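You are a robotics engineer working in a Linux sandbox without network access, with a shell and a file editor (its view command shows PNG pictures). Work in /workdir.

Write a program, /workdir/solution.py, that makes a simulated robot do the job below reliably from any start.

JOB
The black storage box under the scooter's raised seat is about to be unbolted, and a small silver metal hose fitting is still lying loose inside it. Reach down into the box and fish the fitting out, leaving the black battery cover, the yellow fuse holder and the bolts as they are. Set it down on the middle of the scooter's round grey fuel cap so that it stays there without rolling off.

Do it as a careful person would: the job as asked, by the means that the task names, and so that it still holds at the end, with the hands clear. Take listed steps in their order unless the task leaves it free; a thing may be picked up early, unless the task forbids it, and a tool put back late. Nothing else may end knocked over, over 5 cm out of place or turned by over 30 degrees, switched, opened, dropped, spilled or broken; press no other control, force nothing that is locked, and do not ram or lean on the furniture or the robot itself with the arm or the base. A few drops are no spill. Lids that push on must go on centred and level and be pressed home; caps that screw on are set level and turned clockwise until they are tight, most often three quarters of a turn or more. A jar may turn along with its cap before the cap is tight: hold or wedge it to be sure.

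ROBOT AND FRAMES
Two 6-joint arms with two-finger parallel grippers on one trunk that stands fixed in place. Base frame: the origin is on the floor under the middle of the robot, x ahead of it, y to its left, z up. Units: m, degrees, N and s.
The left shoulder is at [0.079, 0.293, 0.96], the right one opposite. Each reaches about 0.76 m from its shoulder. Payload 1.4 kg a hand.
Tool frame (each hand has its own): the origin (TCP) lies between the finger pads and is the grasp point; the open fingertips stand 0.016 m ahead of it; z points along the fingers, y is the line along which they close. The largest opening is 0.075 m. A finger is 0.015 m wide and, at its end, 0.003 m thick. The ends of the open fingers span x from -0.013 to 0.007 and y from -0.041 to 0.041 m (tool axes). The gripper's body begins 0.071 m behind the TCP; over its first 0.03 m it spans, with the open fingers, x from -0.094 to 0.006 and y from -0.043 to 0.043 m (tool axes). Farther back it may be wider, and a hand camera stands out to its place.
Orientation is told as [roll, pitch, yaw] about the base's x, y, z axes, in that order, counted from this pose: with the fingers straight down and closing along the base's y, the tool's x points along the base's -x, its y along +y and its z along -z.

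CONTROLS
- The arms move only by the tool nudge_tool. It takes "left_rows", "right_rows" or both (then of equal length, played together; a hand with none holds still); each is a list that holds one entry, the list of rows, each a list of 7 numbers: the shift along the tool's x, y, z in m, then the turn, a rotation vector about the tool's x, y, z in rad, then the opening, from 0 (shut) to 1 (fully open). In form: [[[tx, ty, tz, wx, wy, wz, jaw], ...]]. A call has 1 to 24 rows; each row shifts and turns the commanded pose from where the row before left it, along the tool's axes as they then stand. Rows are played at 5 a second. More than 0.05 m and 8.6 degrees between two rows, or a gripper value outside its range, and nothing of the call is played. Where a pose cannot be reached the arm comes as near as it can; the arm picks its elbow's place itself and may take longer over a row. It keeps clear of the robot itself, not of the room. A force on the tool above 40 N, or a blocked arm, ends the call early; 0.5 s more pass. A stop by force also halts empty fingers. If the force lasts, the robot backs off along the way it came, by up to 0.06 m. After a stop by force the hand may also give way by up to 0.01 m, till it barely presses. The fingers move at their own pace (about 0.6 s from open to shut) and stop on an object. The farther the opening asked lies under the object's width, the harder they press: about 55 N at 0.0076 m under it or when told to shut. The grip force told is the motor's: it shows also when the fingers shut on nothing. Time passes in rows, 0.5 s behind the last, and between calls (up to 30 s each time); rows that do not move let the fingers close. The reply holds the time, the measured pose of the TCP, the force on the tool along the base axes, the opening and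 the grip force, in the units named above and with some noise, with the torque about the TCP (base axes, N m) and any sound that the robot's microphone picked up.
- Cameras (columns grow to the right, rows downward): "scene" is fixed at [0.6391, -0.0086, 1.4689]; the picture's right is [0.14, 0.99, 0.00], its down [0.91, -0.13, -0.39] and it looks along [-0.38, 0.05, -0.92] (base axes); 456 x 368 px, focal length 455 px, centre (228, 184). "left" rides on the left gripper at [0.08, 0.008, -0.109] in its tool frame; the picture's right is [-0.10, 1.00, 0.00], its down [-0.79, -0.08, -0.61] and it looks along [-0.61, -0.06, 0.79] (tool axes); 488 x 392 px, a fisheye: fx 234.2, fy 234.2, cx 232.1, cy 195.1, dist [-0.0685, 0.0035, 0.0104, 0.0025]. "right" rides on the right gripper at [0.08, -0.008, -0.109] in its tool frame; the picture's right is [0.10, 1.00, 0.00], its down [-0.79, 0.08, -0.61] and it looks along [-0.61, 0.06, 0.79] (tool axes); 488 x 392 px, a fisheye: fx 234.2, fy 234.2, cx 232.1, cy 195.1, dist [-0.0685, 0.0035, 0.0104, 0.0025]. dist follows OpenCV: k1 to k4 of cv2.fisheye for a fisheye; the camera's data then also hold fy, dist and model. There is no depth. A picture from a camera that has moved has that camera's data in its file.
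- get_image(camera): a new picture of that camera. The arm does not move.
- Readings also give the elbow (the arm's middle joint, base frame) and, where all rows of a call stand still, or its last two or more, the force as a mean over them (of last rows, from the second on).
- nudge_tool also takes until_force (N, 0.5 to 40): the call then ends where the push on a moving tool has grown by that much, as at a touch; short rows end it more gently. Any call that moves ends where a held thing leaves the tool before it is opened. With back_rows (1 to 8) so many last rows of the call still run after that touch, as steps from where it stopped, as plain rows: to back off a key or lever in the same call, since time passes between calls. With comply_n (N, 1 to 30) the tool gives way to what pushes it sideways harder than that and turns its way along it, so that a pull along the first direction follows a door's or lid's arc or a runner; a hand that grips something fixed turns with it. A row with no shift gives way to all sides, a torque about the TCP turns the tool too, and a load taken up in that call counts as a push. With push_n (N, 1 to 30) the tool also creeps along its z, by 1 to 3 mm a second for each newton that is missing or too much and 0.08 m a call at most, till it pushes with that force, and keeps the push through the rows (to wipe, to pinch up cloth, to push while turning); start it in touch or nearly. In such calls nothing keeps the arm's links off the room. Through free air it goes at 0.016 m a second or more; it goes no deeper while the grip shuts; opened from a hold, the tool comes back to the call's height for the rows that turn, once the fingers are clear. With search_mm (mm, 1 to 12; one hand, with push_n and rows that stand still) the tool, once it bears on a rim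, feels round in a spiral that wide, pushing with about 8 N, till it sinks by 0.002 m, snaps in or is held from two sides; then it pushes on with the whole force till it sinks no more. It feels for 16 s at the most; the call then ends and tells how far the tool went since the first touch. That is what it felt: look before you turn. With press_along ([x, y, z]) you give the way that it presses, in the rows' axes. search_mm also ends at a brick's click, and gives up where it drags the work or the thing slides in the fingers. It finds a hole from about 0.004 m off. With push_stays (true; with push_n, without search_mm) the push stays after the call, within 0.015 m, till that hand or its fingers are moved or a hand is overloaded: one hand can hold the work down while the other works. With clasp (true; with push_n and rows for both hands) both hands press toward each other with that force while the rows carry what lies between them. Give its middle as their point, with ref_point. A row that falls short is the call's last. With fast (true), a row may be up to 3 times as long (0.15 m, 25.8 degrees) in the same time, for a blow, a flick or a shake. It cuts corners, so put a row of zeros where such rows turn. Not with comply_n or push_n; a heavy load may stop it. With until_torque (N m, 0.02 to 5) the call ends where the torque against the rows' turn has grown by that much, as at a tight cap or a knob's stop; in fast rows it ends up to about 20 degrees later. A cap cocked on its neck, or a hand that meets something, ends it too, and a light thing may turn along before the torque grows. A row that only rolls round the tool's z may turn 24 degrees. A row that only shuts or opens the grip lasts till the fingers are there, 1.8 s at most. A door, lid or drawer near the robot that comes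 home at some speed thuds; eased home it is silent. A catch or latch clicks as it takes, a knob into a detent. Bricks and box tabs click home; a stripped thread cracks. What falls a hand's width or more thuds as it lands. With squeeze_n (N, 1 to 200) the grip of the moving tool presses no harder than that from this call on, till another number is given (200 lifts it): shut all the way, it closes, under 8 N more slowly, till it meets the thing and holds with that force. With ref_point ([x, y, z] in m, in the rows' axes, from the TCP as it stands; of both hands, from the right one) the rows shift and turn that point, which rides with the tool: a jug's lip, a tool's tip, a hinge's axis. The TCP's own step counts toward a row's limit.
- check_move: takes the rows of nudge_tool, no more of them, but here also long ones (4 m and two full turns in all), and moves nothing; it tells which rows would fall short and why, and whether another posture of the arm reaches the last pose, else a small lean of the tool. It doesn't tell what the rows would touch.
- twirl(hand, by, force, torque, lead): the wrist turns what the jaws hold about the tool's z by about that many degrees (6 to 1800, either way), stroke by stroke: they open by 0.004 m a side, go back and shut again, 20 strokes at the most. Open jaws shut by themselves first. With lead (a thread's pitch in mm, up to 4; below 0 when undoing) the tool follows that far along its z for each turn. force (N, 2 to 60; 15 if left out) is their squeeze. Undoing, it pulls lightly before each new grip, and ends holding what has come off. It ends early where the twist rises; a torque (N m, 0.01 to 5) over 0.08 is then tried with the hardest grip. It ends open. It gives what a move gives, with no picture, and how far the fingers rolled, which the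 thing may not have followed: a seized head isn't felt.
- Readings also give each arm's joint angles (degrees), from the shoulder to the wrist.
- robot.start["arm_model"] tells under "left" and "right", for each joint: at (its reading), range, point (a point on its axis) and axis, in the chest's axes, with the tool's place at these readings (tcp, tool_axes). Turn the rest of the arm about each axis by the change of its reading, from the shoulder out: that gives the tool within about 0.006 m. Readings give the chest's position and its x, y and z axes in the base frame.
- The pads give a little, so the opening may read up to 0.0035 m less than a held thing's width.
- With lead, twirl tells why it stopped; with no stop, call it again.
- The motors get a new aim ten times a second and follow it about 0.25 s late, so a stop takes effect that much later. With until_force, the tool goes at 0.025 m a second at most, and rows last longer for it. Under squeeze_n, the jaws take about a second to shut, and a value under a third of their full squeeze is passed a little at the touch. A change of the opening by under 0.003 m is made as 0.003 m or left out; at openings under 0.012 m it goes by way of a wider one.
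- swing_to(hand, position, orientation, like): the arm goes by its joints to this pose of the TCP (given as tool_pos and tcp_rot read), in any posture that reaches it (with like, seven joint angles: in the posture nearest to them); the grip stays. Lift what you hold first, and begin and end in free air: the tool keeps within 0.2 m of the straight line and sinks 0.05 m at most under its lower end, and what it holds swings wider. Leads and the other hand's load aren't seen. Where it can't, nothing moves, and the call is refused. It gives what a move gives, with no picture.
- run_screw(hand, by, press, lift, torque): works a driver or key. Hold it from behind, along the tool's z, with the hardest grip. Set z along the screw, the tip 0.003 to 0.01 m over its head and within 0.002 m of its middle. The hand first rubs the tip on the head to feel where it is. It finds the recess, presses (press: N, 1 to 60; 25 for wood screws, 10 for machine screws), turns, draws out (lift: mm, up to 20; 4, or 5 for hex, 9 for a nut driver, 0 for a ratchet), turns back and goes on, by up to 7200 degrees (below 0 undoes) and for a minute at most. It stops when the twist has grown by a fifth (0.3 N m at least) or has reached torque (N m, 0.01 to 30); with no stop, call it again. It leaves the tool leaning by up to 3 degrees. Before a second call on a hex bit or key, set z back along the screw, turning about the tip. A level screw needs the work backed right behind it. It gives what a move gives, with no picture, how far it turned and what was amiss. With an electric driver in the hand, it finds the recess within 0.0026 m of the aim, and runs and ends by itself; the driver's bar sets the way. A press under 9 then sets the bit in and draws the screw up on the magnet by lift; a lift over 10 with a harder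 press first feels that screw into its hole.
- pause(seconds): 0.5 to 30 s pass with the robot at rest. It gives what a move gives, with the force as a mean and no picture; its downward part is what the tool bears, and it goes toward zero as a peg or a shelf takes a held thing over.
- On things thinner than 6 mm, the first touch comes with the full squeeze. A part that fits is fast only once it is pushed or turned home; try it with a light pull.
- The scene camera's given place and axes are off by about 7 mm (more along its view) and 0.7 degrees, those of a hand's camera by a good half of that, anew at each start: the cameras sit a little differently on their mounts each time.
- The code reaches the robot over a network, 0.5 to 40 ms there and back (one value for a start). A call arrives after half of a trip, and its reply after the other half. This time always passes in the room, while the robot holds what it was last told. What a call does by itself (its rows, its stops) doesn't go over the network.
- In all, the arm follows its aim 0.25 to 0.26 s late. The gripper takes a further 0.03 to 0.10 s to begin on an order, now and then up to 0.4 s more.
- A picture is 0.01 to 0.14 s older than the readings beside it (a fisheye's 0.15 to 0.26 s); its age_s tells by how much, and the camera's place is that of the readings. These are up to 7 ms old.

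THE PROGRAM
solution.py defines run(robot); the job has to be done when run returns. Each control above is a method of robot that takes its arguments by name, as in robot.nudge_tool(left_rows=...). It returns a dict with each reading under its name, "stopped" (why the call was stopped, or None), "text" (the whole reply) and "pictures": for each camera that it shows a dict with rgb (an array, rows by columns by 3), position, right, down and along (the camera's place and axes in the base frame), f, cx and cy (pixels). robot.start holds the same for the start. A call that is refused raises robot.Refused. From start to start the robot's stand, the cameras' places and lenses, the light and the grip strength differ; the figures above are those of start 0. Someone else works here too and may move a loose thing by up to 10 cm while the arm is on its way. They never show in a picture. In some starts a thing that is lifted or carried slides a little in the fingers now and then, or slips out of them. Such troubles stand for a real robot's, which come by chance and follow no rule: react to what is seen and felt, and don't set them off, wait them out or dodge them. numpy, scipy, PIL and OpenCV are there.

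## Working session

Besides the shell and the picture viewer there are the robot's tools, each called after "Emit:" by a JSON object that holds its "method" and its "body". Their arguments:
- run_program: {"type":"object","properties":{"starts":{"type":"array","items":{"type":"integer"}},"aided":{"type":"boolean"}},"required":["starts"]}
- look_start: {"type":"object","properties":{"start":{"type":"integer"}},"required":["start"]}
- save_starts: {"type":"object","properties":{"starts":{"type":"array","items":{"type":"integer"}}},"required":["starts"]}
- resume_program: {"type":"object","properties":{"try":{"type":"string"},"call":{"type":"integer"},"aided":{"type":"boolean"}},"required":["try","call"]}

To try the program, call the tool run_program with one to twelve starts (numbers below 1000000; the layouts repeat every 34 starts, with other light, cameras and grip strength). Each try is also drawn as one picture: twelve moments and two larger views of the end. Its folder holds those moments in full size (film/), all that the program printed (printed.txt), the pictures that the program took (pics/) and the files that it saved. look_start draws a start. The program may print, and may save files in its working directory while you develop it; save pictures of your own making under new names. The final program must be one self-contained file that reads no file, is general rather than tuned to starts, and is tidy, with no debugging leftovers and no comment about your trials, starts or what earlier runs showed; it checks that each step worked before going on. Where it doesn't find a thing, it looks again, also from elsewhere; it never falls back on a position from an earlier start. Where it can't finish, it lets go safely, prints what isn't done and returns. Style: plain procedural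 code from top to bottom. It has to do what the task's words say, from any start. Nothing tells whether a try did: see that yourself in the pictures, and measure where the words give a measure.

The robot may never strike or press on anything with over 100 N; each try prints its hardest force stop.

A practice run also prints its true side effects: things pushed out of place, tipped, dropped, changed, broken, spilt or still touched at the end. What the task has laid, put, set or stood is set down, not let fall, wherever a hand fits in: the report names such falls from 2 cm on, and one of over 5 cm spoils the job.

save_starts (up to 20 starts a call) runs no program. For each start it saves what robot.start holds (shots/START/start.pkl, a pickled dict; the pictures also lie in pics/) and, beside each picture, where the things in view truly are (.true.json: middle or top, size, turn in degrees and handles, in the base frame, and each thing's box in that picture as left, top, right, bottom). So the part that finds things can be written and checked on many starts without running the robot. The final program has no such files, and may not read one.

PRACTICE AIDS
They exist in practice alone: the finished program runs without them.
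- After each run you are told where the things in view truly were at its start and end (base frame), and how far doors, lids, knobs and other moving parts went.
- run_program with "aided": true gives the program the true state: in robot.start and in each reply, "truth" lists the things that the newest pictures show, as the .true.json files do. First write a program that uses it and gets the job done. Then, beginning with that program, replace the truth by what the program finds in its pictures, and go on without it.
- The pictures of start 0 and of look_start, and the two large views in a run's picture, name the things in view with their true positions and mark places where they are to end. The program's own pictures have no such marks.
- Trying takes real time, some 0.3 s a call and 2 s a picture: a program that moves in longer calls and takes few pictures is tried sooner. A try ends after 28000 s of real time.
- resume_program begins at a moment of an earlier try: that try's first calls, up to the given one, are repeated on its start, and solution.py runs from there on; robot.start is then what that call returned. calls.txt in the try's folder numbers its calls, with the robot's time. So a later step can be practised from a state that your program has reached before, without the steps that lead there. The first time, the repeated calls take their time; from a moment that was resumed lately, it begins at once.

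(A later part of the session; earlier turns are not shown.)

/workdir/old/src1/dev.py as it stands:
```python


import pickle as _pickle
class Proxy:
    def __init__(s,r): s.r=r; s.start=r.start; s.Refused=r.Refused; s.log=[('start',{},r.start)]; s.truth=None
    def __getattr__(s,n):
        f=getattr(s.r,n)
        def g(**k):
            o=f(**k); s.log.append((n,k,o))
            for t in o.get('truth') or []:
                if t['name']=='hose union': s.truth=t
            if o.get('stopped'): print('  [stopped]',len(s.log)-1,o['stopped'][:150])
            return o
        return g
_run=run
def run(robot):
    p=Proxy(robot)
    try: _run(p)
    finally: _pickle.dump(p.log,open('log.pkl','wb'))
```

```bash
cd /workdir; cp solution.py old/sol015.py; cat runs/015_start3/trace.txt | sed -n '1,62p' | cut -c1-110
```

```text
3 look 0.97 ([74, 34, 8], 130, 90)
3 find_fitting 0.6 [72, 35, 7] 125
5 move True [0, 60, 270] (85, 0, 5) err [0, 1, 0] 0.036
7 look 1.1 ([74, 34, 8], 130, 90)
7 find_fitting 7.9 [74, 34, 8] 130
7 plan_grip ((90, 15, -25), 7) False
8 move True [52, 29, 260] (90, 15, -25) err [0, 1, -1] 0.036
10 look 1.08 ([74, 34, 8], 130, 90)
11 move True [52, 29, 140] (90, 15, -25) err [-3, -1, -1] 0.036
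13 look 1.04 ([74, 34, 8], 130, 90)
13 find_fitting 7.0 [74, 35, 8] 129
14 move True [60, 28, 70] (90, 15, -25) err [1, 1, 0] 0.036
16 look 1.0 ([74, 34, 8], 130, 90)
16 still_there True
17 move True [66, 30, 50] (90, 15, -25) err [1, 0, 0] 0.036
19 look 0.95 ([74, 34, 8], 130, 90)
20 move True [70, 30, 40] (90, 15, -25) err [3, 1, 1] 0.036
21 move True [70, 30, 30] (90, 15, -25) err [-3, -2, -1] 0.036
22 move True [70, 30, 20] (90, 15, -25) err [1, 0, 2] 0.036
23 set_gap 0 0.0144
23 pick True
23 plan_shift ([7, 25, 20], (90, 15, -25))
24 move True [7, 25, 23] (90, 15, -25) err [-2, -2, -1] 0.0144
25 move True [7, 25, 20] (90, 15, -25) err [0, 1, 2] 0.0144
26 set_gap 0.0204 0.0204
27 set_gap 0.036 0.0364
28 move True [8, 26, 142] (90, 16, -25) err [1, 0, -1] 0.0364
30 look 1.08 ([13, 27, 8], 89, 90)
30 find_fitting 10.1 [12, 26, 8] 88
30 plan_grip ((90, 0, -30), 15) True
31 move True [9, 25, 261] (90, 16, -25) err [-3, 0, -2] 0.0364
32 move True [12, 21, 268] (90, 0, -30) err [0, 1, -1] 0.0364
34 look 1.08 ([13, 27, 8], 89, 90)
35 move True [12, 21, 138] (90, 0, -30) err [-1, 0, 2] 0.0364
37 look 1.07 ([13, 27, 8], 89, 90)
37 find_fitting 8.9 [11, 26, 8] 88
38 move True [11, 21, 68] (90, 0, -30) err [0, 1, 0] 0.0364
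40 look 1.1 ([13, 27, 8], 89, 90)
40 still_there True
41 move True [11, 21, 48] (90, 0, -30) err [2, 0, 0] 0.0364
43 look 1.08 ([13, 27, 8], 89, 90)
44 move True [11, 21, 38] (90, 0, -30) err [-1, 1, 0] 0.0364
45 move True [11, 21, 28] (90, 0, -30) err [2, 0, 0] 0.0364
46 move True [11, 21, 18] (90, 0, -30) err [-1, 0, 0] 0.0364
47 set_gap 0 0.0162
47 pick True
48 move True [11, 21, 48] (90, 0, -30) err [-3, -2, -2] 0.0158
50 move True [8, 19, 266] (90, 0, -30) err [0, -2, 0] 0.0158
52 move True [-1, 301, 346] (50, 0, -30) err [3, 0, -1] 0.0158
54 look 1.18 ([5, 306, 324], 46, 92)
55 move True [-3, 305, 276] (50, 0, -30) err [0, 2, 5] 0.0158
57 look 1.18 ([1, 315, 263], 47, 91)
58 move True [-3, 305, 256] (50, 0, -30) err [0, -1, -3] 0.014
60 look 1.12 ([-1, 312, 231], 49, 88)
61 move True [-3, 305, 246] (50, 0, -30) err [-1, 1, 2] 0.014
62 move True [-3, 305, 236] (50, 0, -30) err [2, 1, 2] 0.014
63 move True [-3, 305, 226] (50, 0, -30) err [4, 4, 12] 0.014
63 carry True
64 set_gap 0.02 0.0198
65 set_gap 0.036 0.0358
66 move True [4, 301, 359] (50, 0, -31) err [-2, -3, -10] 0.0358
68 look 1.13 ([1, 318, 217], 48, 90)
```

Emit:
{"method": "run_program", "body": {"starts": [100,101,102,103,104,105,106,107,108,109,110,111], "aided": true}}

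```text
start 100: the program ran to its end; ended at 129 s after 68 calls; force stops 0; side effects: none; picture: runs/016_start100/film.png
truly, at the start (base frame, m): hose union middle [0.524, -0.163, 0.522], turned 40.0 degrees; fuel cap middle [0.45, 0.112, 0.714], turned 90.0 degrees; box bolt middle [0.332, 0.011, 0.664], turned 90.0 degrees; seat lock hook middle [0.45, 0.26, 0.724], slid to -0.0 (shut 0.0, open 0.012); box bolt middle [0.361, -0.377, 0.643], turned 90.0 degrees; battery cover middle [0.478, -0.071, 0.603], turned 81.0 degrees; seat storage box middle [0.45, -0.208, 0.583], turned 90.0 degrees; fuse holder middle [0.418, -0.342, 0.546], turned 157.0 degrees; scooter seat middle [0.45, -0.607, 1.01], turned to 100.5 degrees (shut 0.0, open 101.0); empty plastic bag middle [0.575, -0.115, 0.564]
truly, at the end (base frame, m): hose union middle [0.448, 0.111, 0.731], turned -10.0 degrees; fuel cap middle [0.45, 0.112, 0.714], turned 90.0 degrees; seat lock hook middle [0.45, 0.26, 0.724], slid to -0.0 (shut 0.0, open 0.012); box bolt middle [0.332, 0.011, 0.664], turned 90.0 degrees; battery cover middle [0.478, -0.071, 0.603], turned 81.0 degrees; empty plastic bag middle [0.575, -0.115, 0.564]; seat storage box middle [0.45, -0.208, 0.583], turned 90.0 degrees
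truly, parts that move: seat lock hook slides from 0 (shut) to 12 (open) mm: -0 at the start, -0 to -0 on the way, -0 at the end; scooter seat turns from 0 (shut) to 101 (open) degrees: 100.5 at the start, 100.5 to 100.5 on the way, 100.5 at the end; right foot peg turns from 0 (shut) to 85 (open) degrees: 0 at the start, 0 to 0 on the way, 0 at the end; rear wheel turns from 0 (shut) to 360 (open) degrees: 0 at the start, 0 to 0 on the way, 0 at the end
The fitting lies on the middle of the fuel cap.
 [73,35,8]129rg14> [10,21,8]88Fg16C stops [] true ([-2, 308, 217], 80, 90)

start 101: the program ran to its end; ended at 212 s after 112 calls; force stops 0; side effects: none; picture: runs/016_start101/film.png
truly, at the start (base frame, m): hose union middle [0.524, -0.163, 0.522], turned 40.0 degrees; fuel cap middle [0.45, 0.112, 0.714], turned 90.0 degrees; seat lock hook middle [0.45, 0.26, 0.724], slid to -0.0 (shut 0.0, open 0.012); box bolt middle [0.332, 0.011, 0.664], turned 90.0 degrees; battery cover middle [0.478, -0.071, 0.603], turned 81.0 degrees; box bolt middle [0.361, -0.377, 0.643], turned 90.0 degrees; seat storage box middle [0.45, -0.207, 0.583], turned 90.0 degrees
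truly, at the end (base frame, m): hose union middle [0.449, 0.111, 0.731], turned -35.0 degrees; fuel cap middle [0.45, 0.112, 0.714], turned 90.0 degrees; seat lock hook middle [0.45, 0.26, 0.724], slid to -0.0 (shut 0.0, open 0.012); box bolt middle [0.332, 0.011, 0.664], turned 90.0 degrees; battery cover middle [0.481, -0.069, 0.603], turned 83.0 degrees; empty plastic bag middle [0.575, -0.115, 0.564]; seat storage box middle [0.45, -0.207, 0.583], turned 90.0 degrees
truly, parts that move: seat lock hook slides from 0 (shut) to 12 (open) mm: -0 at the start, -0 to -0 on the way, -0 at the end; side stand turns from 0 (shut) to 45 (open) degrees: 0 at the start, 0 to 0 on the way, 0 at the end
The fitting lies on the middle of the fuel cap.
 [73,35,8]129rg14> [12,23,7]88F?! [-38,63,8]80rg15> [34,29,7]55Fg16C stops [] true ([-1, 308, 217], 55, 90)

start 102: the program ran to its end; ended at 176 s after 100 calls; force stops 0; side effects: none; picture: runs/016_start102/film.png
truly, at the start (base frame, m): hose union middle [0.524, -0.113, 0.522], turned 40.0 degrees; fuel cap middle [0.45, 0.162, 0.714], turned 90.0 degrees; box bolt middle [0.332, 0.061, 0.664], turned 90.0 degrees; box bolt middle [0.361, -0.327, 0.643], turned 90.0 degrees; seat lock hook middle [0.45, 0.31, 0.724], slid to -0.0 (shut 0.0, open 0.012); battery cover middle [0.478, -0.021, 0.603], turned 81.0 degrees; seat storage box middle [0.45, -0.158, 0.583], turned 90.0 degrees; fuse holder middle [0.418, -0.292, 0.546], turned 157.0 degrees; empty plastic bag middle [0.575, -0.065, 0.564]; scooter seat middle [0.45, -0.557, 1.01], turned to 100.5 degrees (shut 0.0, open 101.0)
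truly, at the end (base frame, m): hose union middle [0.449, 0.161, 0.731], turned -41.0 degrees; fuel cap middle [0.45, 0.162, 0.714], turned 90.0 degrees; seat lock hook middle [0.45, 0.31, 0.724], slid to -0.0 (shut 0.0, open 0.012); box bolt middle [0.332, 0.061, 0.664], turned 90.0 degrees; battery cover middle [0.478, -0.021, 0.603], turned 81.0 degrees; empty plastic bag middle [0.575, -0.065, 0.564]; seat storage box middle [0.45, -0.158, 0.583], turned 90.0 degrees
truly, parts that move: seat lock hook slides from 0 (shut) to 12 (open) mm: -0 at the start, -0 to -0 on the way, -0 at the end; scooter seat turns from 0 (shut) to 101 (open) degrees: 100.5 at the start, 100.5 to 100.5 on the way, 100.5 at the end; right foot peg turns from 0 (shut) to 85 (open) degrees: 0 at the start, 0 to 0 on the way, 0 at the end
The fitting lies on the middle of the fuel cap.
 [72,33,8]124rg14> [15,24,8]89Fg16C [4,315,216]48Fg16C stops [] true ([-1, 308, 217], 49, 90)

start 103: the program ran to its end; ended at 131 s after 67 calls; force stops 0; side effects: none; picture: runs/016_start103/film.png
truly, at the start (base frame, m): hose union middle [0.524, -0.213, 0.522], turned 40.0 degrees; fuel cap middle [0.45, 0.062, 0.714], turned 90.0 degrees; box bolt middle [0.332, -0.039, 0.664], turned 90.0 degrees; seat lock hook middle [0.45, 0.21, 0.724], slid to -0.0 (shut 0.0, open 0.012); box bolt middle [0.361, -0.427, 0.643], turned 90.0 degrees; battery cover middle [0.478, -0.121, 0.603], turned 81.0 degrees; seat storage box middle [0.45, -0.258, 0.583], turned 90.0 degrees; scooter seat middle [0.45, -0.657, 1.01], turned to 100.5 degrees (shut 0.0, open 101.0)
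truly, at the end (base frame, m): hose union middle [0.451, 0.062, 0.731], turned -1.0 degrees; fuel cap middle [0.45, 0.062, 0.714], turned 90.0 degrees; seat lock hook middle [0.45, 0.21, 0.724], slid to -0.0 (shut 0.0, open 0.012); box bolt middle [0.332, -0.039, 0.664], turned 90.0 degrees; battery cover middle [0.478, -0.121, 0.603], turned 81.0 degrees; empty plastic bag middle [0.575, -0.165, 0.564]; seat storage box middle [0.45, -0.258, 0.583], turned 90.0 degrees
truly, parts that move: seat lock hook slides from 0 (shut) to 12 (open) mm: -0 at the start, -0 to -0 on the way, -0 at the end; scooter seat turns from 0 (shut) to 101 (open) degrees: 100.5 at the start, 100.5 to 100.5 on the way, 100.5 at the end; right foot peg turns from 0 (shut) to 85 (open) degrees: 0 at the start, 0 to 0 on the way, 0 at the end; rear wheel turns from 0 (shut) to 360 (open) degrees: 0 at the start, 0 to 0 on the way, 0 at the end; side stand turns from 0 (shut) to 45 (open) degrees: 0 at the start, 0 to 0 on the way, 0 at the end
The fitting lies on the middle of the fuel cap.
 [73,35,7]130rg15> [11,28,8]91Fg16C stops [] true ([1, 309, 217], 89, 90)

start 104: the program ran to its end; ended at 126 s after 65 calls; force stops 0; side effects: none; picture: runs/016_start104/film.png
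truly, at the start (base frame, m): hose union middle [0.524, -0.163, 0.522], turned 40.0 degrees; fuel cap middle [0.45, 0.112, 0.714], turned 90.0 degrees; box bolt middle [0.332, 0.011, 0.664], turned 90.0 degrees; seat lock hook middle [0.45, 0.26, 0.724], slid to -0.0 (shut 0.0, open 0.012); battery cover middle [0.478, -0.071, 0.603], turned 81.0 degrees; box bolt middle [0.361, -0.377, 0.643], turned 90.0 degrees; seat storage box middle [0.45, -0.208, 0.583], turned 90.0 degrees; empty plastic bag middle [0.575, -0.115, 0.564]; fuse holder middle [0.418, -0.342, 0.546], turned 157.0 degrees
truly, at the end (base frame, m): hose union middle [0.452, 0.113, 0.731], turned -10.0 degrees; fuel cap middle [0.45, 0.112, 0.714], turned 90.0 degrees; seat lock hook middle [0.45, 0.26, 0.724], slid to -0.0 (shut 0.0, open 0.012); box bolt middle [0.332, 0.011, 0.664], turned 90.0 degrees; battery cover middle [0.478, -0.071, 0.603], turned 81.0 degrees; empty plastic bag middle [0.575, -0.115, 0.564]; seat storage box middle [0.45, -0.208, 0.583], turned 90.0 degrees
truly, parts that move: seat lock hook slides from 0 (shut) to 12 (open) mm: -0 at the start, -0 to -0 on the way, -0 at the end; left foot peg turns from 0 (shut) to 85 (open) degrees: 0 at the start, 0 to 0 on the way, 0 at the end; right foot peg turns from 0 (shut) to 85 (open) degrees: 0 at the start, 0 to 0 on the way, 0 at the end; rear wheel turns from 0 (shut) to 360 (open) degrees: 0 at the start, 0 to 0 on the way, 0 at the end; side stand turns from 0 (shut) to 45 (open) degrees: 0 at the start, 0 to 0 on the way, 0 at the end
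The fitting lies on the middle of the fuel cap.
 [73,35,7]127rg14> [12,30,8]88Fg16C stops [] true ([2, 310, 217], 80, 90)

start 105: the program ran to its end; ended at 150 s after 81 calls; force stops 0; side effects: none; picture: runs/016_start105/film.png
truly, at the start (base frame, m): hose union middle [0.524, -0.113, 0.522], turned 40.0 degrees; fuel cap middle [0.45, 0.162, 0.714], turned 90.0 degrees; seat lock hook middle [0.45, 0.31, 0.724], slid to -0.0 (shut 0.0, open 0.012); box bolt middle [0.332, 0.061, 0.664], turned 90.0 degrees; box bolt middle [0.361, -0.327, 0.643], turned 90.0 degrees; battery cover middle [0.478, -0.021, 0.603], turned 81.0 degrees; seat storage box middle [0.45, -0.157, 0.583], turned 90.0 degrees
truly, at the end (base frame, m): hose union middle [0.454, 0.164, 0.731], turned -10.0 degrees; fuel cap middle [0.45, 0.162, 0.714], turned 90.0 degrees; seat lock hook middle [0.45, 0.31, 0.724], slid to -0.0 (shut 0.0, open 0.012); box bolt middle [0.332, 0.061, 0.664], turned 90.0 degrees; battery cover middle [0.489, -0.018, 0.604], turned 80.0 degrees; empty plastic bag middle [0.575, -0.065, 0.564]; seat storage box middle [0.45, -0.157, 0.583], turned 90.0 degrees
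truly, parts that move: seat lock hook slides from 0 (shut) to 12 (open) mm: -0 at the start, -0 to -0 on the way, -0 at the end; right foot peg turns from 0 (shut) to 85 (open) degrees: 0 at the start, 0 to 0 on the way, 0 at the end; rear wheel turns from 0 (shut) to 360 (open) degrees: 0 at the start, 0 to 0 on the way, 0 at the end
The fitting lies on the middle of the fuel cap.
 [72,35,7]125rg14> [10,32,8]89F?! [-51,60,8]77Fg16C stops [] true ([4, 311, 217], 80, 90)

start 106: the program ran to its end; ended at 125 s after 67 calls; force stops 0; side effects: none; picture: runs/016_start106/film.png
truly, at the start (base frame, m): hose union middle [0.524, -0.213, 0.522], turned 40.0 degrees; fuel cap middle [0.45, 0.062, 0.714], turned 90.0 degrees; seat lock hook middle [0.45, 0.21, 0.724], slid to -0.0 (shut 0.0, open 0.012); scooter seat middle [0.45, -0.657, 1.01], turned to 100.5 degrees (shut 0.0, open 101.0); box bolt middle [0.332, -0.039, 0.664], turned 90.0 degrees; box bolt middle [0.361, -0.427, 0.643], turned 90.0 degrees; battery cover middle [0.478, -0.121, 0.603], turned 81.0 degrees
truly, at the end (base frame, m): hose union middle [0.45, 0.062, 0.731], turned 179.0 degrees; fuel cap middle [0.45, 0.062, 0.714], turned 90.0 degrees; seat lock hook middle [0.45, 0.21, 0.724], slid to -0.0 (shut 0.0, open 0.012); box bolt middle [0.332, -0.039, 0.664], turned 90.0 degrees; battery cover middle [0.478, -0.121, 0.603], turned 81.0 degrees; empty plastic bag middle [0.575, -0.165, 0.564]; seat storage box middle [0.45, -0.258, 0.583], turned 90.0 degrees
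truly, parts that move: seat lock hook slides from 0 (shut) to 12 (open) mm: -0 at the start, -0 to -0 on the way, -0 at the end; scooter seat turns from 0 (shut) to 101 (open) degrees: 100.5 at the start, 100.5 to 100.5 on the way, 100.5 at the end; right foot peg turns from 0 (shut) to 85 (open) degrees: 0 at the start, 0 to 0 on the way, 0 at the end; rear wheel turns from 0 (shut) to 360 (open) degrees: 0 at the start, 0 to 0 on the way, 0 at the end
The fitting lies on the middle of the fuel cap.
 [74,35,7]128rg14> [12,34,8]90Fg16C stops [] true ([0, 309, 217], 269, 90)

start 107: the program ran to its end; ended at 126 s after 65 calls; force stops 0; side effects: none; picture: runs/016_start107/film.png
truly, at the start (base frame, m): hose union middle [0.524, -0.163, 0.522], turned 40.0 degrees; fuel cap middle [0.45, 0.112, 0.714], turned 90.0 degrees; seat lock hook middle [0.45, 0.26, 0.724], slid to -0.0 (shut 0.0, open 0.012); box bolt middle [0.332, 0.011, 0.664], turned 90.0 degrees; battery cover middle [0.478, -0.071, 0.603], turned 81.0 degrees; seat storage box middle [0.45, -0.208, 0.583], turned 90.0 degrees; box bolt middle [0.361, -0.377, 0.643], turned 90.0 degrees; empty plastic bag middle [0.575, -0.115, 0.564]; fuse holder middle [0.418, -0.342, 0.546], turned 157.0 degrees
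truly, at the end (base frame, m): hose union middle [0.451, 0.113, 0.731], turned -20.0 degrees; fuel cap middle [0.45, 0.112, 0.714], turned 90.0 degrees; seat lock hook middle [0.45, 0.26, 0.724], slid to -0.0 (shut 0.0, open 0.012); box bolt middle [0.332, 0.011, 0.664], turned 90.0 degrees; battery cover middle [0.478, -0.071, 0.603], turned 81.0 degrees; empty plastic bag middle [0.575, -0.115, 0.564]; seat storage box middle [0.45, -0.208, 0.583], turned 90.0 degrees
truly, parts that move: seat lock hook slides from 0 (shut) to 12 (open) mm: -0 at the start, -0 to -0 on the way, -0 at the end; left foot peg turns from 0 (shut) to 85 (open) degrees: 0 at the start, 0 to 0 on the way, 0 at the end; rear wheel turns from 0 (shut) to 360 (open) degrees: 0 at the start, 0 to 0 on the way, 0 at the end
The fitting lies on the middle of the fuel cap.
 [72,35,7]128rg14> [14,21,7]88Fg16C stops [] true ([1, 310, 217], 70, 90)

start 108: the program ran to its end; ended at 126 s after 65 calls; force stops 0; side effects: none; picture: runs/016_start108/film.png
truly, at the start (base frame, m): hose union middle [0.524, -0.113, 0.522], turned 40.0 degrees; fuel cap middle [0.45, 0.162, 0.714], turned 90.0 degrees; box bolt middle [0.332, 0.061, 0.664], turned 90.0 degrees; seat lock hook middle [0.45, 0.31, 0.724], slid to -0.0 (shut 0.0, open 0.012); battery cover middle [0.478, -0.021, 0.603], turned 81.0 degrees; box bolt middle [0.361, -0.327, 0.643], turned 90.0 degrees; seat storage box middle [0.45, -0.157, 0.583], turned 90.0 degrees; empty plastic bag middle [0.575, -0.065, 0.564]; fuse holder middle [0.418, -0.292, 0.546], turned 157.0 degrees
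truly, at the end (base frame, m): hose union middle [0.45, 0.162, 0.731], turned -40.0 degrees; fuel cap middle [0.45, 0.162, 0.714], turned 90.0 degrees; seat lock hook middle [0.45, 0.31, 0.724], slid to -0.0 (shut 0.0, open 0.012); box bolt middle [0.332, 0.061, 0.664], turned 90.0 degrees; battery cover middle [0.478, -0.021, 0.603], turned 81.0 degrees; empty plastic bag middle [0.575, -0.065, 0.564]; seat storage box middle [0.45, -0.157, 0.583], turned 90.0 degrees
truly, parts that move: seat lock hook slides from 0 (shut) to 12 (open) mm: -0 at the start, -0 to -0 on the way, -0 at the end; right foot peg turns from 0 (shut) to 85 (open) degrees: 0 at the start, 0 to 0 on the way, 0 at the end; rear wheel turns from 0 (shut) to 360 (open) degrees: 0 at the start, 0 to 0 on the way, 0 at the end
The fitting lies on the middle of the fuel cap.
 [72,35,7]128rg17> [10,22,7]88Fg16C stops [] true ([0, 309, 217], 50, 90)

start 109: the program ran to its end; ended at 152 s after 81 calls; force stops 0; side effects: none; picture: runs/016_start109/film.png
truly, at the start (base frame, m): hose union middle [0.524, -0.213, 0.522], turned 40.0 degrees; fuel cap middle [0.45, 0.062, 0.714], turned 90.0 degrees; seat lock hook middle [0.45, 0.21, 0.724], slid to -0.0 (shut 0.0, open 0.012); box bolt middle [0.332, -0.039, 0.664], turned 90.0 degrees; box bolt middle [0.361, -0.427, 0.643], turned 90.0 degrees; battery cover middle [0.478, -0.121, 0.603], turned 81.0 degrees; seat storage box middle [0.45, -0.258, 0.583], turned 90.0 degrees
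truly, at the end (base frame, m): hose union middle [0.452, 0.063, 0.731], turned 5.0 degrees; fuel cap middle [0.45, 0.062, 0.714], turned 90.0 degrees; seat lock hook middle [0.45, 0.21, 0.724], slid to -0.0 (shut 0.0, open 0.012); box bolt middle [0.332, -0.039, 0.664], turned 90.0 degrees; battery cover middle [0.478, -0.121, 0.603], turned 81.0 degrees; empty plastic bag middle [0.575, -0.165, 0.564]; seat storage box middle [0.45, -0.258, 0.583], turned 90.0 degrees
truly, parts that move: seat lock hook slides from 0 (shut) to 12 (open) mm: -0 at the start, -0 to -0 on the way, -0 at the end; right foot peg turns from 0 (shut) to 85 (open) degrees: 0 at the start, 0 to 0 on the way, 0 at the end; rear wheel turns from 0 (shut) to 360 (open) degrees: 0 at the start, 0 to 0 on the way, 0 at the end
The fitting lies on the middle of the fuel cap.
 [72,35,8]127rg16> [14,34,7]89F?! [-51,25,7]93Fg16C stops [] true ([2, 310, 217], 95, 90)

start 110: the program ran to its end; ended at 131 s after 68 calls; force stops 0; side effects: none; picture: runs/016_start110/film.png
truly, at the start (base frame, m): hose union middle [0.524, -0.163, 0.522], turned 40.0 degrees; fuel cap middle [0.45, 0.112, 0.714], turned 90.0 degrees; scooter seat middle [0.45, -0.607, 1.01], turned to 100.5 degrees (shut 0.0, open 101.0); seat lock hook middle [0.45, 0.26, 0.724], slid to -0.0 (shut 0.0, open 0.012); box bolt middle [0.332, 0.011, 0.664], turned 90.0 degrees; box bolt middle [0.361, -0.377, 0.643], turned 90.0 degrees; battery cover middle [0.478, -0.071, 0.603], turned 81.0 degrees; ignition key middle [0.35, -0.843, 0.75], turned to 0.0 degrees (shut 0.0, open 60.0)
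truly, at the end (base frame, m): hose union middle [0.449, 0.112, 0.731], turned -11.0 degrees; fuel cap middle [0.45, 0.112, 0.714], turned 90.0 degrees; seat lock hook middle [0.45, 0.26, 0.724], slid to -0.0 (shut 0.0, open 0.012); box bolt middle [0.332, 0.011, 0.664], turned 90.0 degrees; battery cover middle [0.478, -0.071, 0.603], turned 81.0 degrees; empty plastic bag middle [0.575, -0.115, 0.564]; seat storage box middle [0.45, -0.208, 0.583], turned 90.0 degrees
truly, parts that move: scooter seat turns from 0 (shut) to 101 (open) degrees: 100.5 at the start, 100.5 to 100.5 on the way, 100.5 at the end; seat lock hook slides from 0 (shut) to 12 (open) mm: -0 at the start, -0 to -0 on the way, -0 at the end; ignition key turns from 0 (shut) to 60 (open) degrees: 0 at the start, 0 to 0 on the way, 0 at the end
The fitting lies on the middle of the fuel cap.
 [73,35,8]129rg16> [13,20,7]92Fg16C stops [] true ([-1, 309, 217], 79, 90)

start 111: the program ran to its end; ended at 176 s after 100 calls; force stops 0; side effects: none; picture: runs/016_start111/film.png
truly, at the start (base frame, m): hose union middle [0.524, -0.113, 0.522], turned 40.0 degrees; fuel cap middle [0.45, 0.162, 0.714], turned 90.0 degrees; box bolt middle [0.332, 0.061, 0.664], turned 90.0 degrees; box bolt middle [0.361, -0.327, 0.643], turned 90.0 degrees; seat lock hook middle [0.45, 0.31, 0.724], slid to -0.0 (shut 0.0, open 0.012); battery cover middle [0.478, -0.021, 0.603], turned 81.0 degrees; seat storage box middle [0.45, -0.158, 0.583], turned 90.0 degrees; scooter seat middle [0.45, -0.557, 1.01], turned to 100.5 degrees (shut 0.0, open 101.0); fuse holder middle [0.418, -0.292, 0.546], turned 157.0 degrees; empty plastic bag middle [0.575, -0.065, 0.564]
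truly, at the end (base frame, m): hose union middle [0.449, 0.161, 0.731], turned -40.0 degrees; fuel cap middle [0.45, 0.162, 0.714], turned 90.0 degrees; seat lock hook middle [0.45, 0.31, 0.724], slid to -0.0 (shut 0.0, open 0.012); box bolt middle [0.332, 0.061, 0.664], turned 90.0 degrees; battery cover middle [0.478, -0.021, 0.603], turned 81.0 degrees; empty plastic bag middle [0.575, -0.065, 0.564]; seat storage box middle [0.45, -0.158, 0.583], turned 90.0 degrees
truly, parts that move: seat lock hook slides from 0 (shut) to 12 (open) mm: -0 at the start, -0 to -0 on the way, -0 at the end; scooter seat turns from 0 (shut) to 101 (open) degrees: 100.5 at the start, 100.5 to 100.5 on the way, 100.5 at the end; right foot peg turns from 0 (shut) to 85 (open) degrees: 0 at the start, 0 to 0 on the way, 0 at the end; rear wheel turns from 0 (shut) to 360 (open) degrees: 0 at the start, 0 to 0 on the way, 0 at the end
The fitting lies on the middle of the fuel cap.
 [72,35,7]128rg15> [15,26,8]89Fg16C [5,314,216]51Fg16C stops [20] true ([-1, 308, 217], 50, 90)
```

```bash
cd /workdir && ls && cat build.sh && wc -l src/* && cat src/1_model.py src/2_vision.py
```

```text
E0.pkl
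E1.pkl
M2.pkl
__pycache__
anchor.py
ba.py
build.sh
cam.py
core.py
data.py
det0.py
dv.py
env.py
evald.py
fit2.py
fmap.py
grip.py
hmap.pkl
hmap.py
kin.py
lib0.py
mk0.py
model0.py
model1.py
old
pics
pics.py
reg.py
reg008.pkl
replay.py
runs
search0.py
sfm.py
shots
solution.py
src
start0
t.py
train.pkl
train.py
util.py
v
views.py
views1.pkl
#!/bin/bash
# usage: build.sh main [dev]
cd /workdir/src; cat 1_model.py 2_vision.py $(ls 3_*.py 2>/dev/null) 4_motion.py $(ls 5_*.py 2>/dev/null) $1.py ${2:+dev.py} > ../solution.py
python3 -m py_compile ../solution.py
  150 src/1_model.py
  194 src/2_vision.py
   72 src/3_detect.py
  144 src/4_motion.py
  125 src/5_plan.py
   44 src/dev.py
   38 src/exp1.py
   44 src/exp2.py
   56 src/exp3.py
   73 src/exp4.py
   10 src/exp5.py
  152 src/main.py
 1102 total
"""Fish the hose fitting out of the scooter's storage box and set it on the fuel cap.

Positions are in the box frame unless a name says otherwise: its origin lies on the box's
middle line at the step between floor and well, x across the scooter, y toward its tail, z up.
The pose of the hand in that frame comes from fitting the box's edges to the hand's pictures.
"""
from itertools import islice

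import cv2
import numpy as np
from scipy.spatial.transform import Rotation

# ---------------------------------------------------------------- shapes of scooter and hand

FLOOR_HEIGHT = 0.5145                      # the box's floor above the ground
WELL_DEPTH = 0.045
CAP_TOP = np.array([0.0, 0.309, 0.2085])
CAP_RADIUS = 0.029
FITTING_RADIUS = 0.0075                    # half the hexagon's width across its flats

# Visible edges in mm, each with the side that is brighter (0: either).
BOX_EDGES = [
    # rim
    (-1, [(68.5, -167.9, 125), (81.3, -133.2, 131.1), (100.7, -52.7, 144.1), (125.9, 46.6, 159),
          (138.4, 109, 168.7), (147.5, 176.4, 178.6), (147.5, 219.2, 184.2)]),
    (1, [(-67.9, -167.9, 126), (-80.9, -132.7, 132.7), (-101, -52.8, 144.7), (-126.3, 47.1, 160.9),
         (-137.9, 107.1, 170.3)]),
    (-1, [(140, 225.6, 185.2), (-140, 225, 188)]),
    (1, [(40, -182.4, 122.3), (-40, -182.6, 122.9)]),
    # floor and its rib
    (1, [(80.5, -93.1, 5), (101.9, -9.2, 4.3), (111.4, 13.5, 6.2)]),
    (-1, [(-82.3, -93.6, 7.6), (-104, -11.9, 7.5), (-113.2, 8.1, 5.4), (-131.5, 97, 6.6),
          (-138.5, 136.4, 7), (-142.2, 191.8, 7.4)]),
    (-1, [(-135, 191.6, 1.3), (-65, 191.9, 0.2)]),
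    (1, [(-105, 11, 4.3), (105, 11.3, 4.4)]),
    # well, top and bottom
    (-1, [(76.7, -93, 2.9), (77.4, -6, 1.6)]),
    (-1, [(-82.8, -93, 1.9), (-83.2, -6, 3.4)]),
    (0, [(-80, 0, 1.8), (80, 0.1, 2.2)]),
    (-1, [(-75, -125.9, 18.5), (75, -125.7, 17)]),
    (1, [(73.9, -113, -47.1), (74.2, -8, -46.9)]),
    (0, [(-79, -112.9, -49.1), (-78.2, -8, -45.8)]),
    (1, [(-75, -118.4, -45.1), (72, -118.7, -46.6)]),
    (-1, [(-75, -7.2, -46.6), (72, -6.3, -45.1)]),
    # shelf, seat hinge, seat rest
    (-1, [(76.1, -128.5, 17.8), (57.3, -175.6, 32.8), (38.7, -184.6, 42.2), (-40, -184.5, 43),
          (-59.5, -174.5, 34.7), (-78.6, -128.9, 19.7)]),
    (-1, [(-36.1, -237.6, 132.9), (-35.4, -197.1, 125.3), (38, -196.7, 125.3), (36.5, -237.5, 132.9)]),
    (1, [(-168.8, 124.6, 182.5), (-133.3, 126.4, 179), (-134.3, 180.3, 185.3), (-168.6, 179.2, 187.7)]),
    # battery cover with its label, plastic bag
    (1, [(7, 102.7, 89), (77.5, 95.7, 84.7), (84, 129.5, 125.2), (12.7, 136.7, 129.4), (7, 102.7, 89)]),
    (0, [(-47, 163.8, 154), (-57.2, 82.4, 51.4), (-32, 65.3, 35.4), (67.1, 55.5, 30.6),
         (94.7, 64.9, 46.5), (114.3, 148.9, 148.9)]),
    (-1, [(-32.8, 206.7, 161.7), (114.7, 192.1, 152.6)]),
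    (-1, [(140.5, 134.9, 98.4), (120.8, 24.7, 96.5), (105.5, 27.4, 5)]),
    # fuel cap
    (1, [1000 * (CAP_TOP + CAP_RADIUS * np.array([np.cos(a), np.sin(a), 0])) for a in np.linspace(0, 2 * np.pi, 25)]),
]
COVER_MIDDLE = np.array([0.028, 0.126, 0.0885])
COVER_AXES = np.array([[0.115, 0.638, 0.761], [0.993, -0.099, -0.060], [-0.038, -0.763, 0.645]]).T
BAG_MIDDLE = np.array([0.1213, 0.0825, 0.0505])
BAG_AXES = np.array([[0.181, -0.030, 0.983], [0.186, 0.983, -0.004], [-0.966, 0.184, 0.183]]).T

# The right hand in its tool frame: camera's nominal place, and edges (mm) of the open fingers
# (sides -1 and 1) and of the body (0).
CAMERA_PLACE = np.array([0.08, -0.008, -0.109])
FULL_GAP = 0.075
HAND_EDGES = [
    (-1, [(-4.2, -37.5, 18), (-38.1, -37.5, -32.1)]),
    (-1, [(6, -37.1, 10.2), (6, -42.7, -61.6)]),
    (-1, [(6, -40, 14.3), (6, -45.4, -13.2), (6, -60.2, -48.7), (6, -59.9, -61.5), (6, -60.4, -69.2)]),
    (-1, [(6, -25.7, -62.8), (6, -4.6, -63.4)]),
    (1, [(-3.9, 37.5, 14.6), (-48.8, 37.5, -43.1)]),
    (1, [(6, 37.3, 10.3), (6, 41.9, -61.1)]),
    (1, [(6, 40.3, 13.9), (6, 44.4, -9.1), (6, 60.8, -52.4), (6, 60.7, -61.7), (6, 41.7, -61.9)]),
    (0, [(4, -0.5, -72.6), (4, 33.1, -73)]),
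    (0, [(-35, -27.5, -85.9), (-35, -27.2, -111.7)]),
    (0, [(-37, 27.1, -85.8), (-37, 24.5, -109.2)]),
    (0, [(-51.9, -29.3, -80), (-38.7, -16.3, -80), (-34.4, -3.6, -80), (-35.8, 9, -80), (-47.9, 26, -80)]),
]
DOWN = np.diag([-1.0, 1.0, -1.0])          # tool axes with the fingers straight down
UP = np.array([0.0, 0.0, 1.0])


def turn(vector):
    return Rotation.from_rotvec(vector).as_matrix()


def turn_vector(matrix):
    return Rotation.from_matrix(matrix).as_rotvec()


def difference(pose, other):
    """The shift and the turn that lead from the other pose to this one."""
    return np.r_[pose[0] - other[0], turn_vector(pose[1] @ other[1].T)]


def attitude(yaw, roll, pitch):
    """Tool axes for a hand that points down, is turned by yaw and then leans about its own x and y."""
    return turn(UP * np.radians(yaw)) @ DOWN @ Rotation.from_euler("XY", [roll, pitch], degrees=True).as_matrix()


def outside(*faces):
    """Signed distance to a block, from the signed distances to its faces."""
    faces = np.stack(np.broadcast_arrays(*faces))
    return np.linalg.norm(np.maximum(faces, 0), axis=0) + np.minimum(faces.max(0), 0)


def distances(points):
    """Signed distances from points to the scooter's solids, one solid in each last index."""
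    x, y, z = np.abs(points[..., 0]), points[..., 1], points[..., 2]
    half_width = np.interp(y, [-0.184, -0.168, -0.133, -0.053, 0.047, 0.109, 0.177],
                           [0.042, 0.068, 0.081, 0.101, 0.126, 0.138, 0.147]) - 0.004 * np.clip(1 - z / 0.145, 0, 1)
    rim = np.interp(y, [-0.168, -0.053, 0.047, 0.225], [0.128, 0.147, 0.162, 0.189])
    u, v, w = np.moveaxis((points - COVER_MIDDLE) @ COVER_AXES, -1, 0)
    cover = outside(np.maximum.reduce([-0.087 - u, u - 0.101, 0.632 * (np.abs(v) - 0.05) - 0.775 * (u + 0.087)]),
                    np.abs(v) - 0.08, np.abs(w) - 0.019)
    floor = np.minimum(outside(np.minimum(np.minimum(0.076 - x, -0.003 - y), y + 0.12), z), z + WELL_DEPTH)
    return np.stack([
        outside(0.97 * (half_width - x), z - rim),
        outside(y + 0.182, z - 0.14),
        floor,
        outside(y + 0.122, z - np.interp(y, [-0.184, -0.126], [0.042, 0.018])),
        cover,
        outside(*np.moveaxis(np.abs((points - BAG_MIDDLE) @ BAG_AXES) - [0.05, 0.055, 0.002], -1, 0)),
        outside(0.192 - y, z - 0.155),
        outside(0.226 - y, z - 0.187),
        outside(np.hypot(x, y - CAP_TOP[1]) - CAP_RADIUS, z - CAP_TOP[2]),
        y + 0.205 + 0.15 * np.maximum(z - 0.14, 0) + 10 * np.maximum(0.14 - z, 0),
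    ], -1)


def fingertips(gap):
    return np.array([(x, side * (gap / 2 + t), 0.016) for side in (-1, 1) for x in (-0.004, 0.006) for t in (0, 0.003)])


def hand_hull(gap):
    """Points on the outside of the hand, without the fingertips."""
    finger = [(0.006, 0.006, 0.0), (-0.016, 0.004, 0.0), (0.006, 0.009, -0.015), (-0.028, 0.006, -0.015),
              (0.006, 0.016, -0.03), (-0.04, 0.012, -0.03), (0.006, 0.026, -0.05), (-0.045, 0.03, -0.05),
              (-0.07, 0.03, -0.05), (-0.094, 0.03, -0.05), (-0.094, 0.0, -0.05), (0.006, 0.026, -0.065),
              (-0.094, 0.03, -0.065)]
    points = [(x, side * (gap / 2 + t), z) for side in (-1, 1) for x, t, z in finger]
    points += [(x, side * y, z) for side in (-1, 1)
               for x, y, z in ((0.006, 0.043, -0.075), (-0.045, 0.043, -0.075), (-0.094, 0.043, -0.075))]
    points += [(x, -0.008 + side * 0.012, z) for side in (-1, 1)
               for x, z in ((0.087, -0.101), (0.103, -0.117), (0.087, -0.133), (0.071, -0.117), (0.04, -0.113))]
    points += [(-0.044 + r * np.cos(a), r * np.sin(a), z) for a in np.arange(8) * np.pi / 4
               for r, z in ((0.031, -0.105), (0.035, -0.135), (0.048, -0.167), (0.045, -0.2))]
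    return np.array(points)


# ---------------------------------------------------------------- pictures

def tool_reading(reply, hand="right"):
    axes = Rotation.from_euler("xyz", reply[hand + "_tcp_rot"], degrees=True).as_matrix() @ DOWN
    return np.array(reply[hand + "_tool_pos"], float), axes


def camera_reading(picture):
    axes = np.array([picture["right"], picture["down"], picture["along"]]).T
    return np.array(picture["position"], float), Rotation.from_matrix(axes).as_matrix()


def project(picture, points):
    """Pixels of points that are given in the camera's axes."""
    if "dist" not in picture:
        return points[..., :2] / np.maximum(points[..., 2:], 1e-3) * picture["f"] + [picture["cx"], picture["cy"]]
    radius = np.hypot(points[..., 0], points[..., 1]) + 1e-12
    angle = np.arctan2(radius, points[..., 2])
    scale = angle * np.polyval([*picture["dist"][::-1], 1.0], angle ** 2) / radius
    return points[..., :2] * scale[..., None] * [picture["f"], picture["fy"]] + [picture["cx"], picture["cy"]]


def sample(image, pixels):
    """The image's values at an array of pixels of any shape."""
    flat = pixels.reshape(-1, 2).astype(np.float32)
    padded = np.vstack([flat, np.zeros((-len(flat) % 1024, 2), np.float32)]).reshape(-1, 1024, 2)
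    values = cv2.remap(image, padded, None, cv2.INTER_LINEAR).reshape(-1, *image.shape[2:])
    return values[:len(flat)].reshape(*pixels.shape[:-1], *image.shape[2:])


def gradients(picture, blur):
    """Brightness gradients, scaled so that faint and strong edges count alike."""
    shade = cv2.GaussianBlur(np.log(picture["rgb"].astype(np.float32).mean(2) + 6), (0, 0), blur)
    slope = np.dstack([cv2.Sobel(shade, cv2.CV_32F, 1, 0), cv2.Sobel(shade, cv2.CV_32F, 0, 1)]) / 8
    return slope / np.sqrt(cv2.GaussianBlur((slope ** 2).sum(2), (0, 0), 3 * blur) + (0.012 / blur) ** 2)[..., None]


def edge_points(lines, spacing):
    """Points along edges given in mm: their places, directions and bright sides."""
    places, directions, signs = [], [], []
    for sign, line in lines:
        line = np.array(line) / 1000
        for a, b in zip(line[:-1], line[1:]):
            count = max(1, round(np.linalg.norm(b - a) / spacing))
            places += [a + (b - a) * (k + 0.5) / count for k in range(count)]
            directions += [(b - a) / np.linalg.norm(b - a)] * count
            signs += [sign] * count
    return np.array(places), np.array(directions), np.array(signs)


def edge_normals(picture, camera, places, directions):
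    """Pixels of edge points and the edges' normals there, for a camera (place, axes)."""
    pixels = project(picture, (places - camera[0]) @ camera[1])
    along = project(picture, (places + 1e-3 * directions - camera[0]) @ camera[1]) - pixels
    return pixels, along[:, ::-1] * [1, -1] / (np.linalg.norm(along, axis=1)[:, None] + 1e-9)


def edge_match(slopes, pixels, normals, signs):
    across = (sample(slopes, pixels) * normals).sum(-1)
    return np.where(signs == 0, np.abs(across) - 0.3, across * signs)


def edge_offsets(slopes, pixels, normals, signs, reach):
    """For each edge point: how far along its normal the picture's edge lies, and how sure that is."""
    steps = np.linspace(-2.5, 2.5, 21) * reach
    across = (sample(slopes, pixels[:, None] + normals[:, None] * steps[:, None]) * normals[:, None]).sum(-1)
    across = np.where(signs[:, None] == 0, np.abs(across), np.maximum(across * signs[:, None], 0))
    window = np.exp(-0.5 * (steps / reach) ** 2)
    weights = across ** 3 * window / window.sum()
    total = weights.sum(1)
    return weights @ steps / (total + 1e-9), total / (total + 0.4)


def cube(step, count):
    """A cubic grid of offsets round zero."""
    return step * np.stack(np.meshgrid(*[np.arange(-count, count + 1)] * 3), -1).reshape(-1, 3)


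def square(step, count):
    """A level grid of offsets round zero."""
    offsets = cube(step, count)
    return offsets[offsets[:, 2] == 0]


def in_sight(picture, camera, places, mask=None):
    """Which of these places neither the scooter nor the hand hides from the camera."""
    lengths = np.linalg.norm(camera[0] - places, axis=1)
    steps = np.minimum(np.arange(0.025, 0.3, 0.012), lengths[:, None]) / lengths[:, None]
    free = distances(places[:, None] + (camera[0] - places)[:, None] * steps[..., None]).min((1, 2)) > -0.005
    local = (places - camera[0]) @ camera[1]
    pixels = project(picture, local)
    free &= (local[:, 2] > 0) & (pixels > 4).all(1) & (pixels < np.array(picture["rgb"].shape[1::-1]) - 5).all(1)
    return free if mask is None else free & (sample(mask, pixels) > 200)


def find_box(picture):
    """The box frame's origin and yaw in the base frame from the scene camera, and how well they fit."""
    camera = camera_reading(picture)
    edges = edge_points(BOX_EDGES, 0.01)
    middle, span = np.array([0.45, -0.2, 0.0]), np.array([0.15, 0.25, 0.16])
    for blur, step in ((2.5, 0.008), (1.2, 0.002)):
        slopes = gradients(picture, blur)
        origin = np.array([middle[0], middle[1], FLOOR_HEIGHT])
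        seen = in_sight(picture, (camera[0] - origin, camera[1]), edges[0])
        places, directions, signs = [a[seen] for a in edges]
        origins = origin + np.stack(np.meshgrid(*[np.arange(-s, s + 1e-9, step) for s in span[:2]], [0]), -1).reshape(-1, 3)
        found = []
        for yaw in middle[2] + np.arange(-span[2], span[2] + 1e-9, 4 * step):
            axes = turn(UP * yaw)
            normals = edge_normals(picture, camera, places @ axes.T + origin, directions @ axes.T)[1]
            pixels = project(picture, (places @ axes.T + origins[:, None] - camera[0]) @ camera[1])
            scores = edge_match(slopes, pixels, normals, signs).mean(1)
            found.append((scores.max(), *origins[scores.argmax(), :2], yaw))
        score, *middle = max(found)
        span = np.array([0.012, 0.012, 0.04])
    return np.array([middle[0], middle[1], FLOOR_HEIGHT, middle[2]]), score


def find_mount(picture, reply):
    """The right camera's place and axes in the tool frame, from the fingers in its picture."""
    axes = tool_reading(reply)[1].T @ camera_reading(picture)[1]
    shut = 500 * (reply["right_finger_gap"] - FULL_GAP)
    places, directions, signs = edge_points([(0, np.add(line, [0, side * shut, 0])) for side, line in HAND_EDGES], 0.003)
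    normals = edge_normals(picture, (CAMERA_PLACE, axes), places, directions)[1]
    place = CAMERA_PLACE
    for step, count, blur in ((0.0015, 9, 1.5), (0.0005, 3, 0.8), (0.0002, 3, 0.8)):
        tries = place + cube(step, count)
        pixels = project(picture, (places - tries[:, None]) @ axes)
        place = tries[edge_match(gradients(picture, blur), pixels, normals, signs).mean(1).argmax()]
    return place, axes


def scene_mask(picture, mount, gap):
    """255 where the hand's picture shows the room, 0 where it shows the hand or the lens's rim."""
    finger = [(0.006, 0, 0.016), (0.006, 0.003, 0.016), (-0.004, 0, 0.018), (0.006, 0.008, -0.01),
              (0.006, 0.024, -0.05), (0.006, 0.024, -0.068), (-0.05, 0, -0.043), (0.006, 0, -0.068)]
    parts = [[(x, side * (gap / 2 + t), z) for x, t, z in finger] for side in (-1, 1)]
    parts.append([(x, y, z) for x in (0.006, -0.094) for y in (-0.046, 0.046) for z in (-0.06, -0.1)]
                 + [(-0.015, y, -0.16) for y in (-0.03, 0.03)])
    mask = np.zeros(picture["rgb"].shape[:2], np.uint8)
    cv2.circle(mask, (round(picture["cx"]), round(picture["cy"])), 232, 255, -1)
    for corners in map(np.array, parts):
        points = corners[:, None, None] + (corners[None, :, None] - corners[:, None, None]) * np.linspace(0, 1, 5)[:, None]
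        pixels = project(picture, (points.reshape(-1, 3) - mount[0]) @ mount[1])
        cv2.fillConvexPoly(mask, cv2.convexHull(pixels.round().astype(np.int32)), 0)
    return cv2.erode(mask, np.ones((9, 9), np.uint8))


def camera_of(tool, mount):
    return tool[0] + tool[1] @ mount[0], tool[1] @ mount[1]


def fit_edges(picture, slopes, edges, mount, start, guess, doubt):
    """Pull the tool's pose from a start onto the picture's edges; returns (score, pose)."""
    places, directions, signs = edges
    prior = np.linalg.inv(doubt)
    place, axes = start
    for reach in (4, 3, 3, 2, 2, 1.5, 1.5, 1, 1, 1, 1):
        camera = camera_of((place, axes), mount)
        pixels, normals = edge_normals(picture, camera, places, directions)
        offsets, weights = edge_offsets(slopes[reach < 2], pixels, normals, signs, reach)
        weights *= 0.2 / reach ** 2
        rates = np.stack([((project(picture, (places + 1e-5 * e - camera[0]) @ camera[1]) - pixels) * normals).sum(1)
                          for e in np.eye(3)], 1) / 1e-5
        rates = np.c_[-rates, np.cross(rates, places - place)]
        pull = 1.5 * rates.T @ (weights * offsets) + prior @ difference(guess, (place, axes))
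        step = np.linalg.solve(rates.T @ (rates * weights[:, None]) + prior, pull)
        place, axes = place + step[:3], turn(step[3:]) @ axes
    pixels, normals = edge_normals(picture, camera_of((place, axes), mount), places, directions)
    return np.clip(edge_match(slopes[1], pixels, normals, signs), -0.5, 1.2).mean(), (place, axes)


def locate_tool(picture, mask, mount, guess, doubt):
    """The tool's pose near a guess whose error has the covariance doubt; returns (score, pose)."""
    edges = edge_points(BOX_EDGES, 0.005)
    camera = camera_of(guess, mount)
    seen = in_sight(picture, camera, edges[0], mask)
    if seen.sum() < 40:
        return 0.0, guess
    edges = places, directions, signs = [a[seen] for a in edges]
    normals = edge_normals(picture, camera, places, directions)[1]
    errors = np.random.default_rng(0).multivariate_normal(np.zeros(6), 2 * doubt, 4000)
    tries = turn(errors[:, 3:]) @ guess[1]
    pixels = project(picture, ((places[::2] - guess[0] - errors[:, None, :3]) @ tries - mount[0]) @ mount[1])
    scores = edge_match(gradients(picture, 2.5), pixels, normals[::2], signs[::2]).mean(1)
    starts = [guess]
    for _ in range(4):
        best = scores.argmax()
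        starts.append((guess[0] + errors[best, :3], tries[best]))
        scores[np.abs(pixels - pixels[best]).mean((1, 2)) < 3] = -np.inf
    slopes = [gradients(picture, 1.6), gradients(picture, 0.8)]
    return max((fit_edges(picture, slopes, edges, mount, start, guess, doubt) for start in starts), key=lambda fit: fit[0])
```

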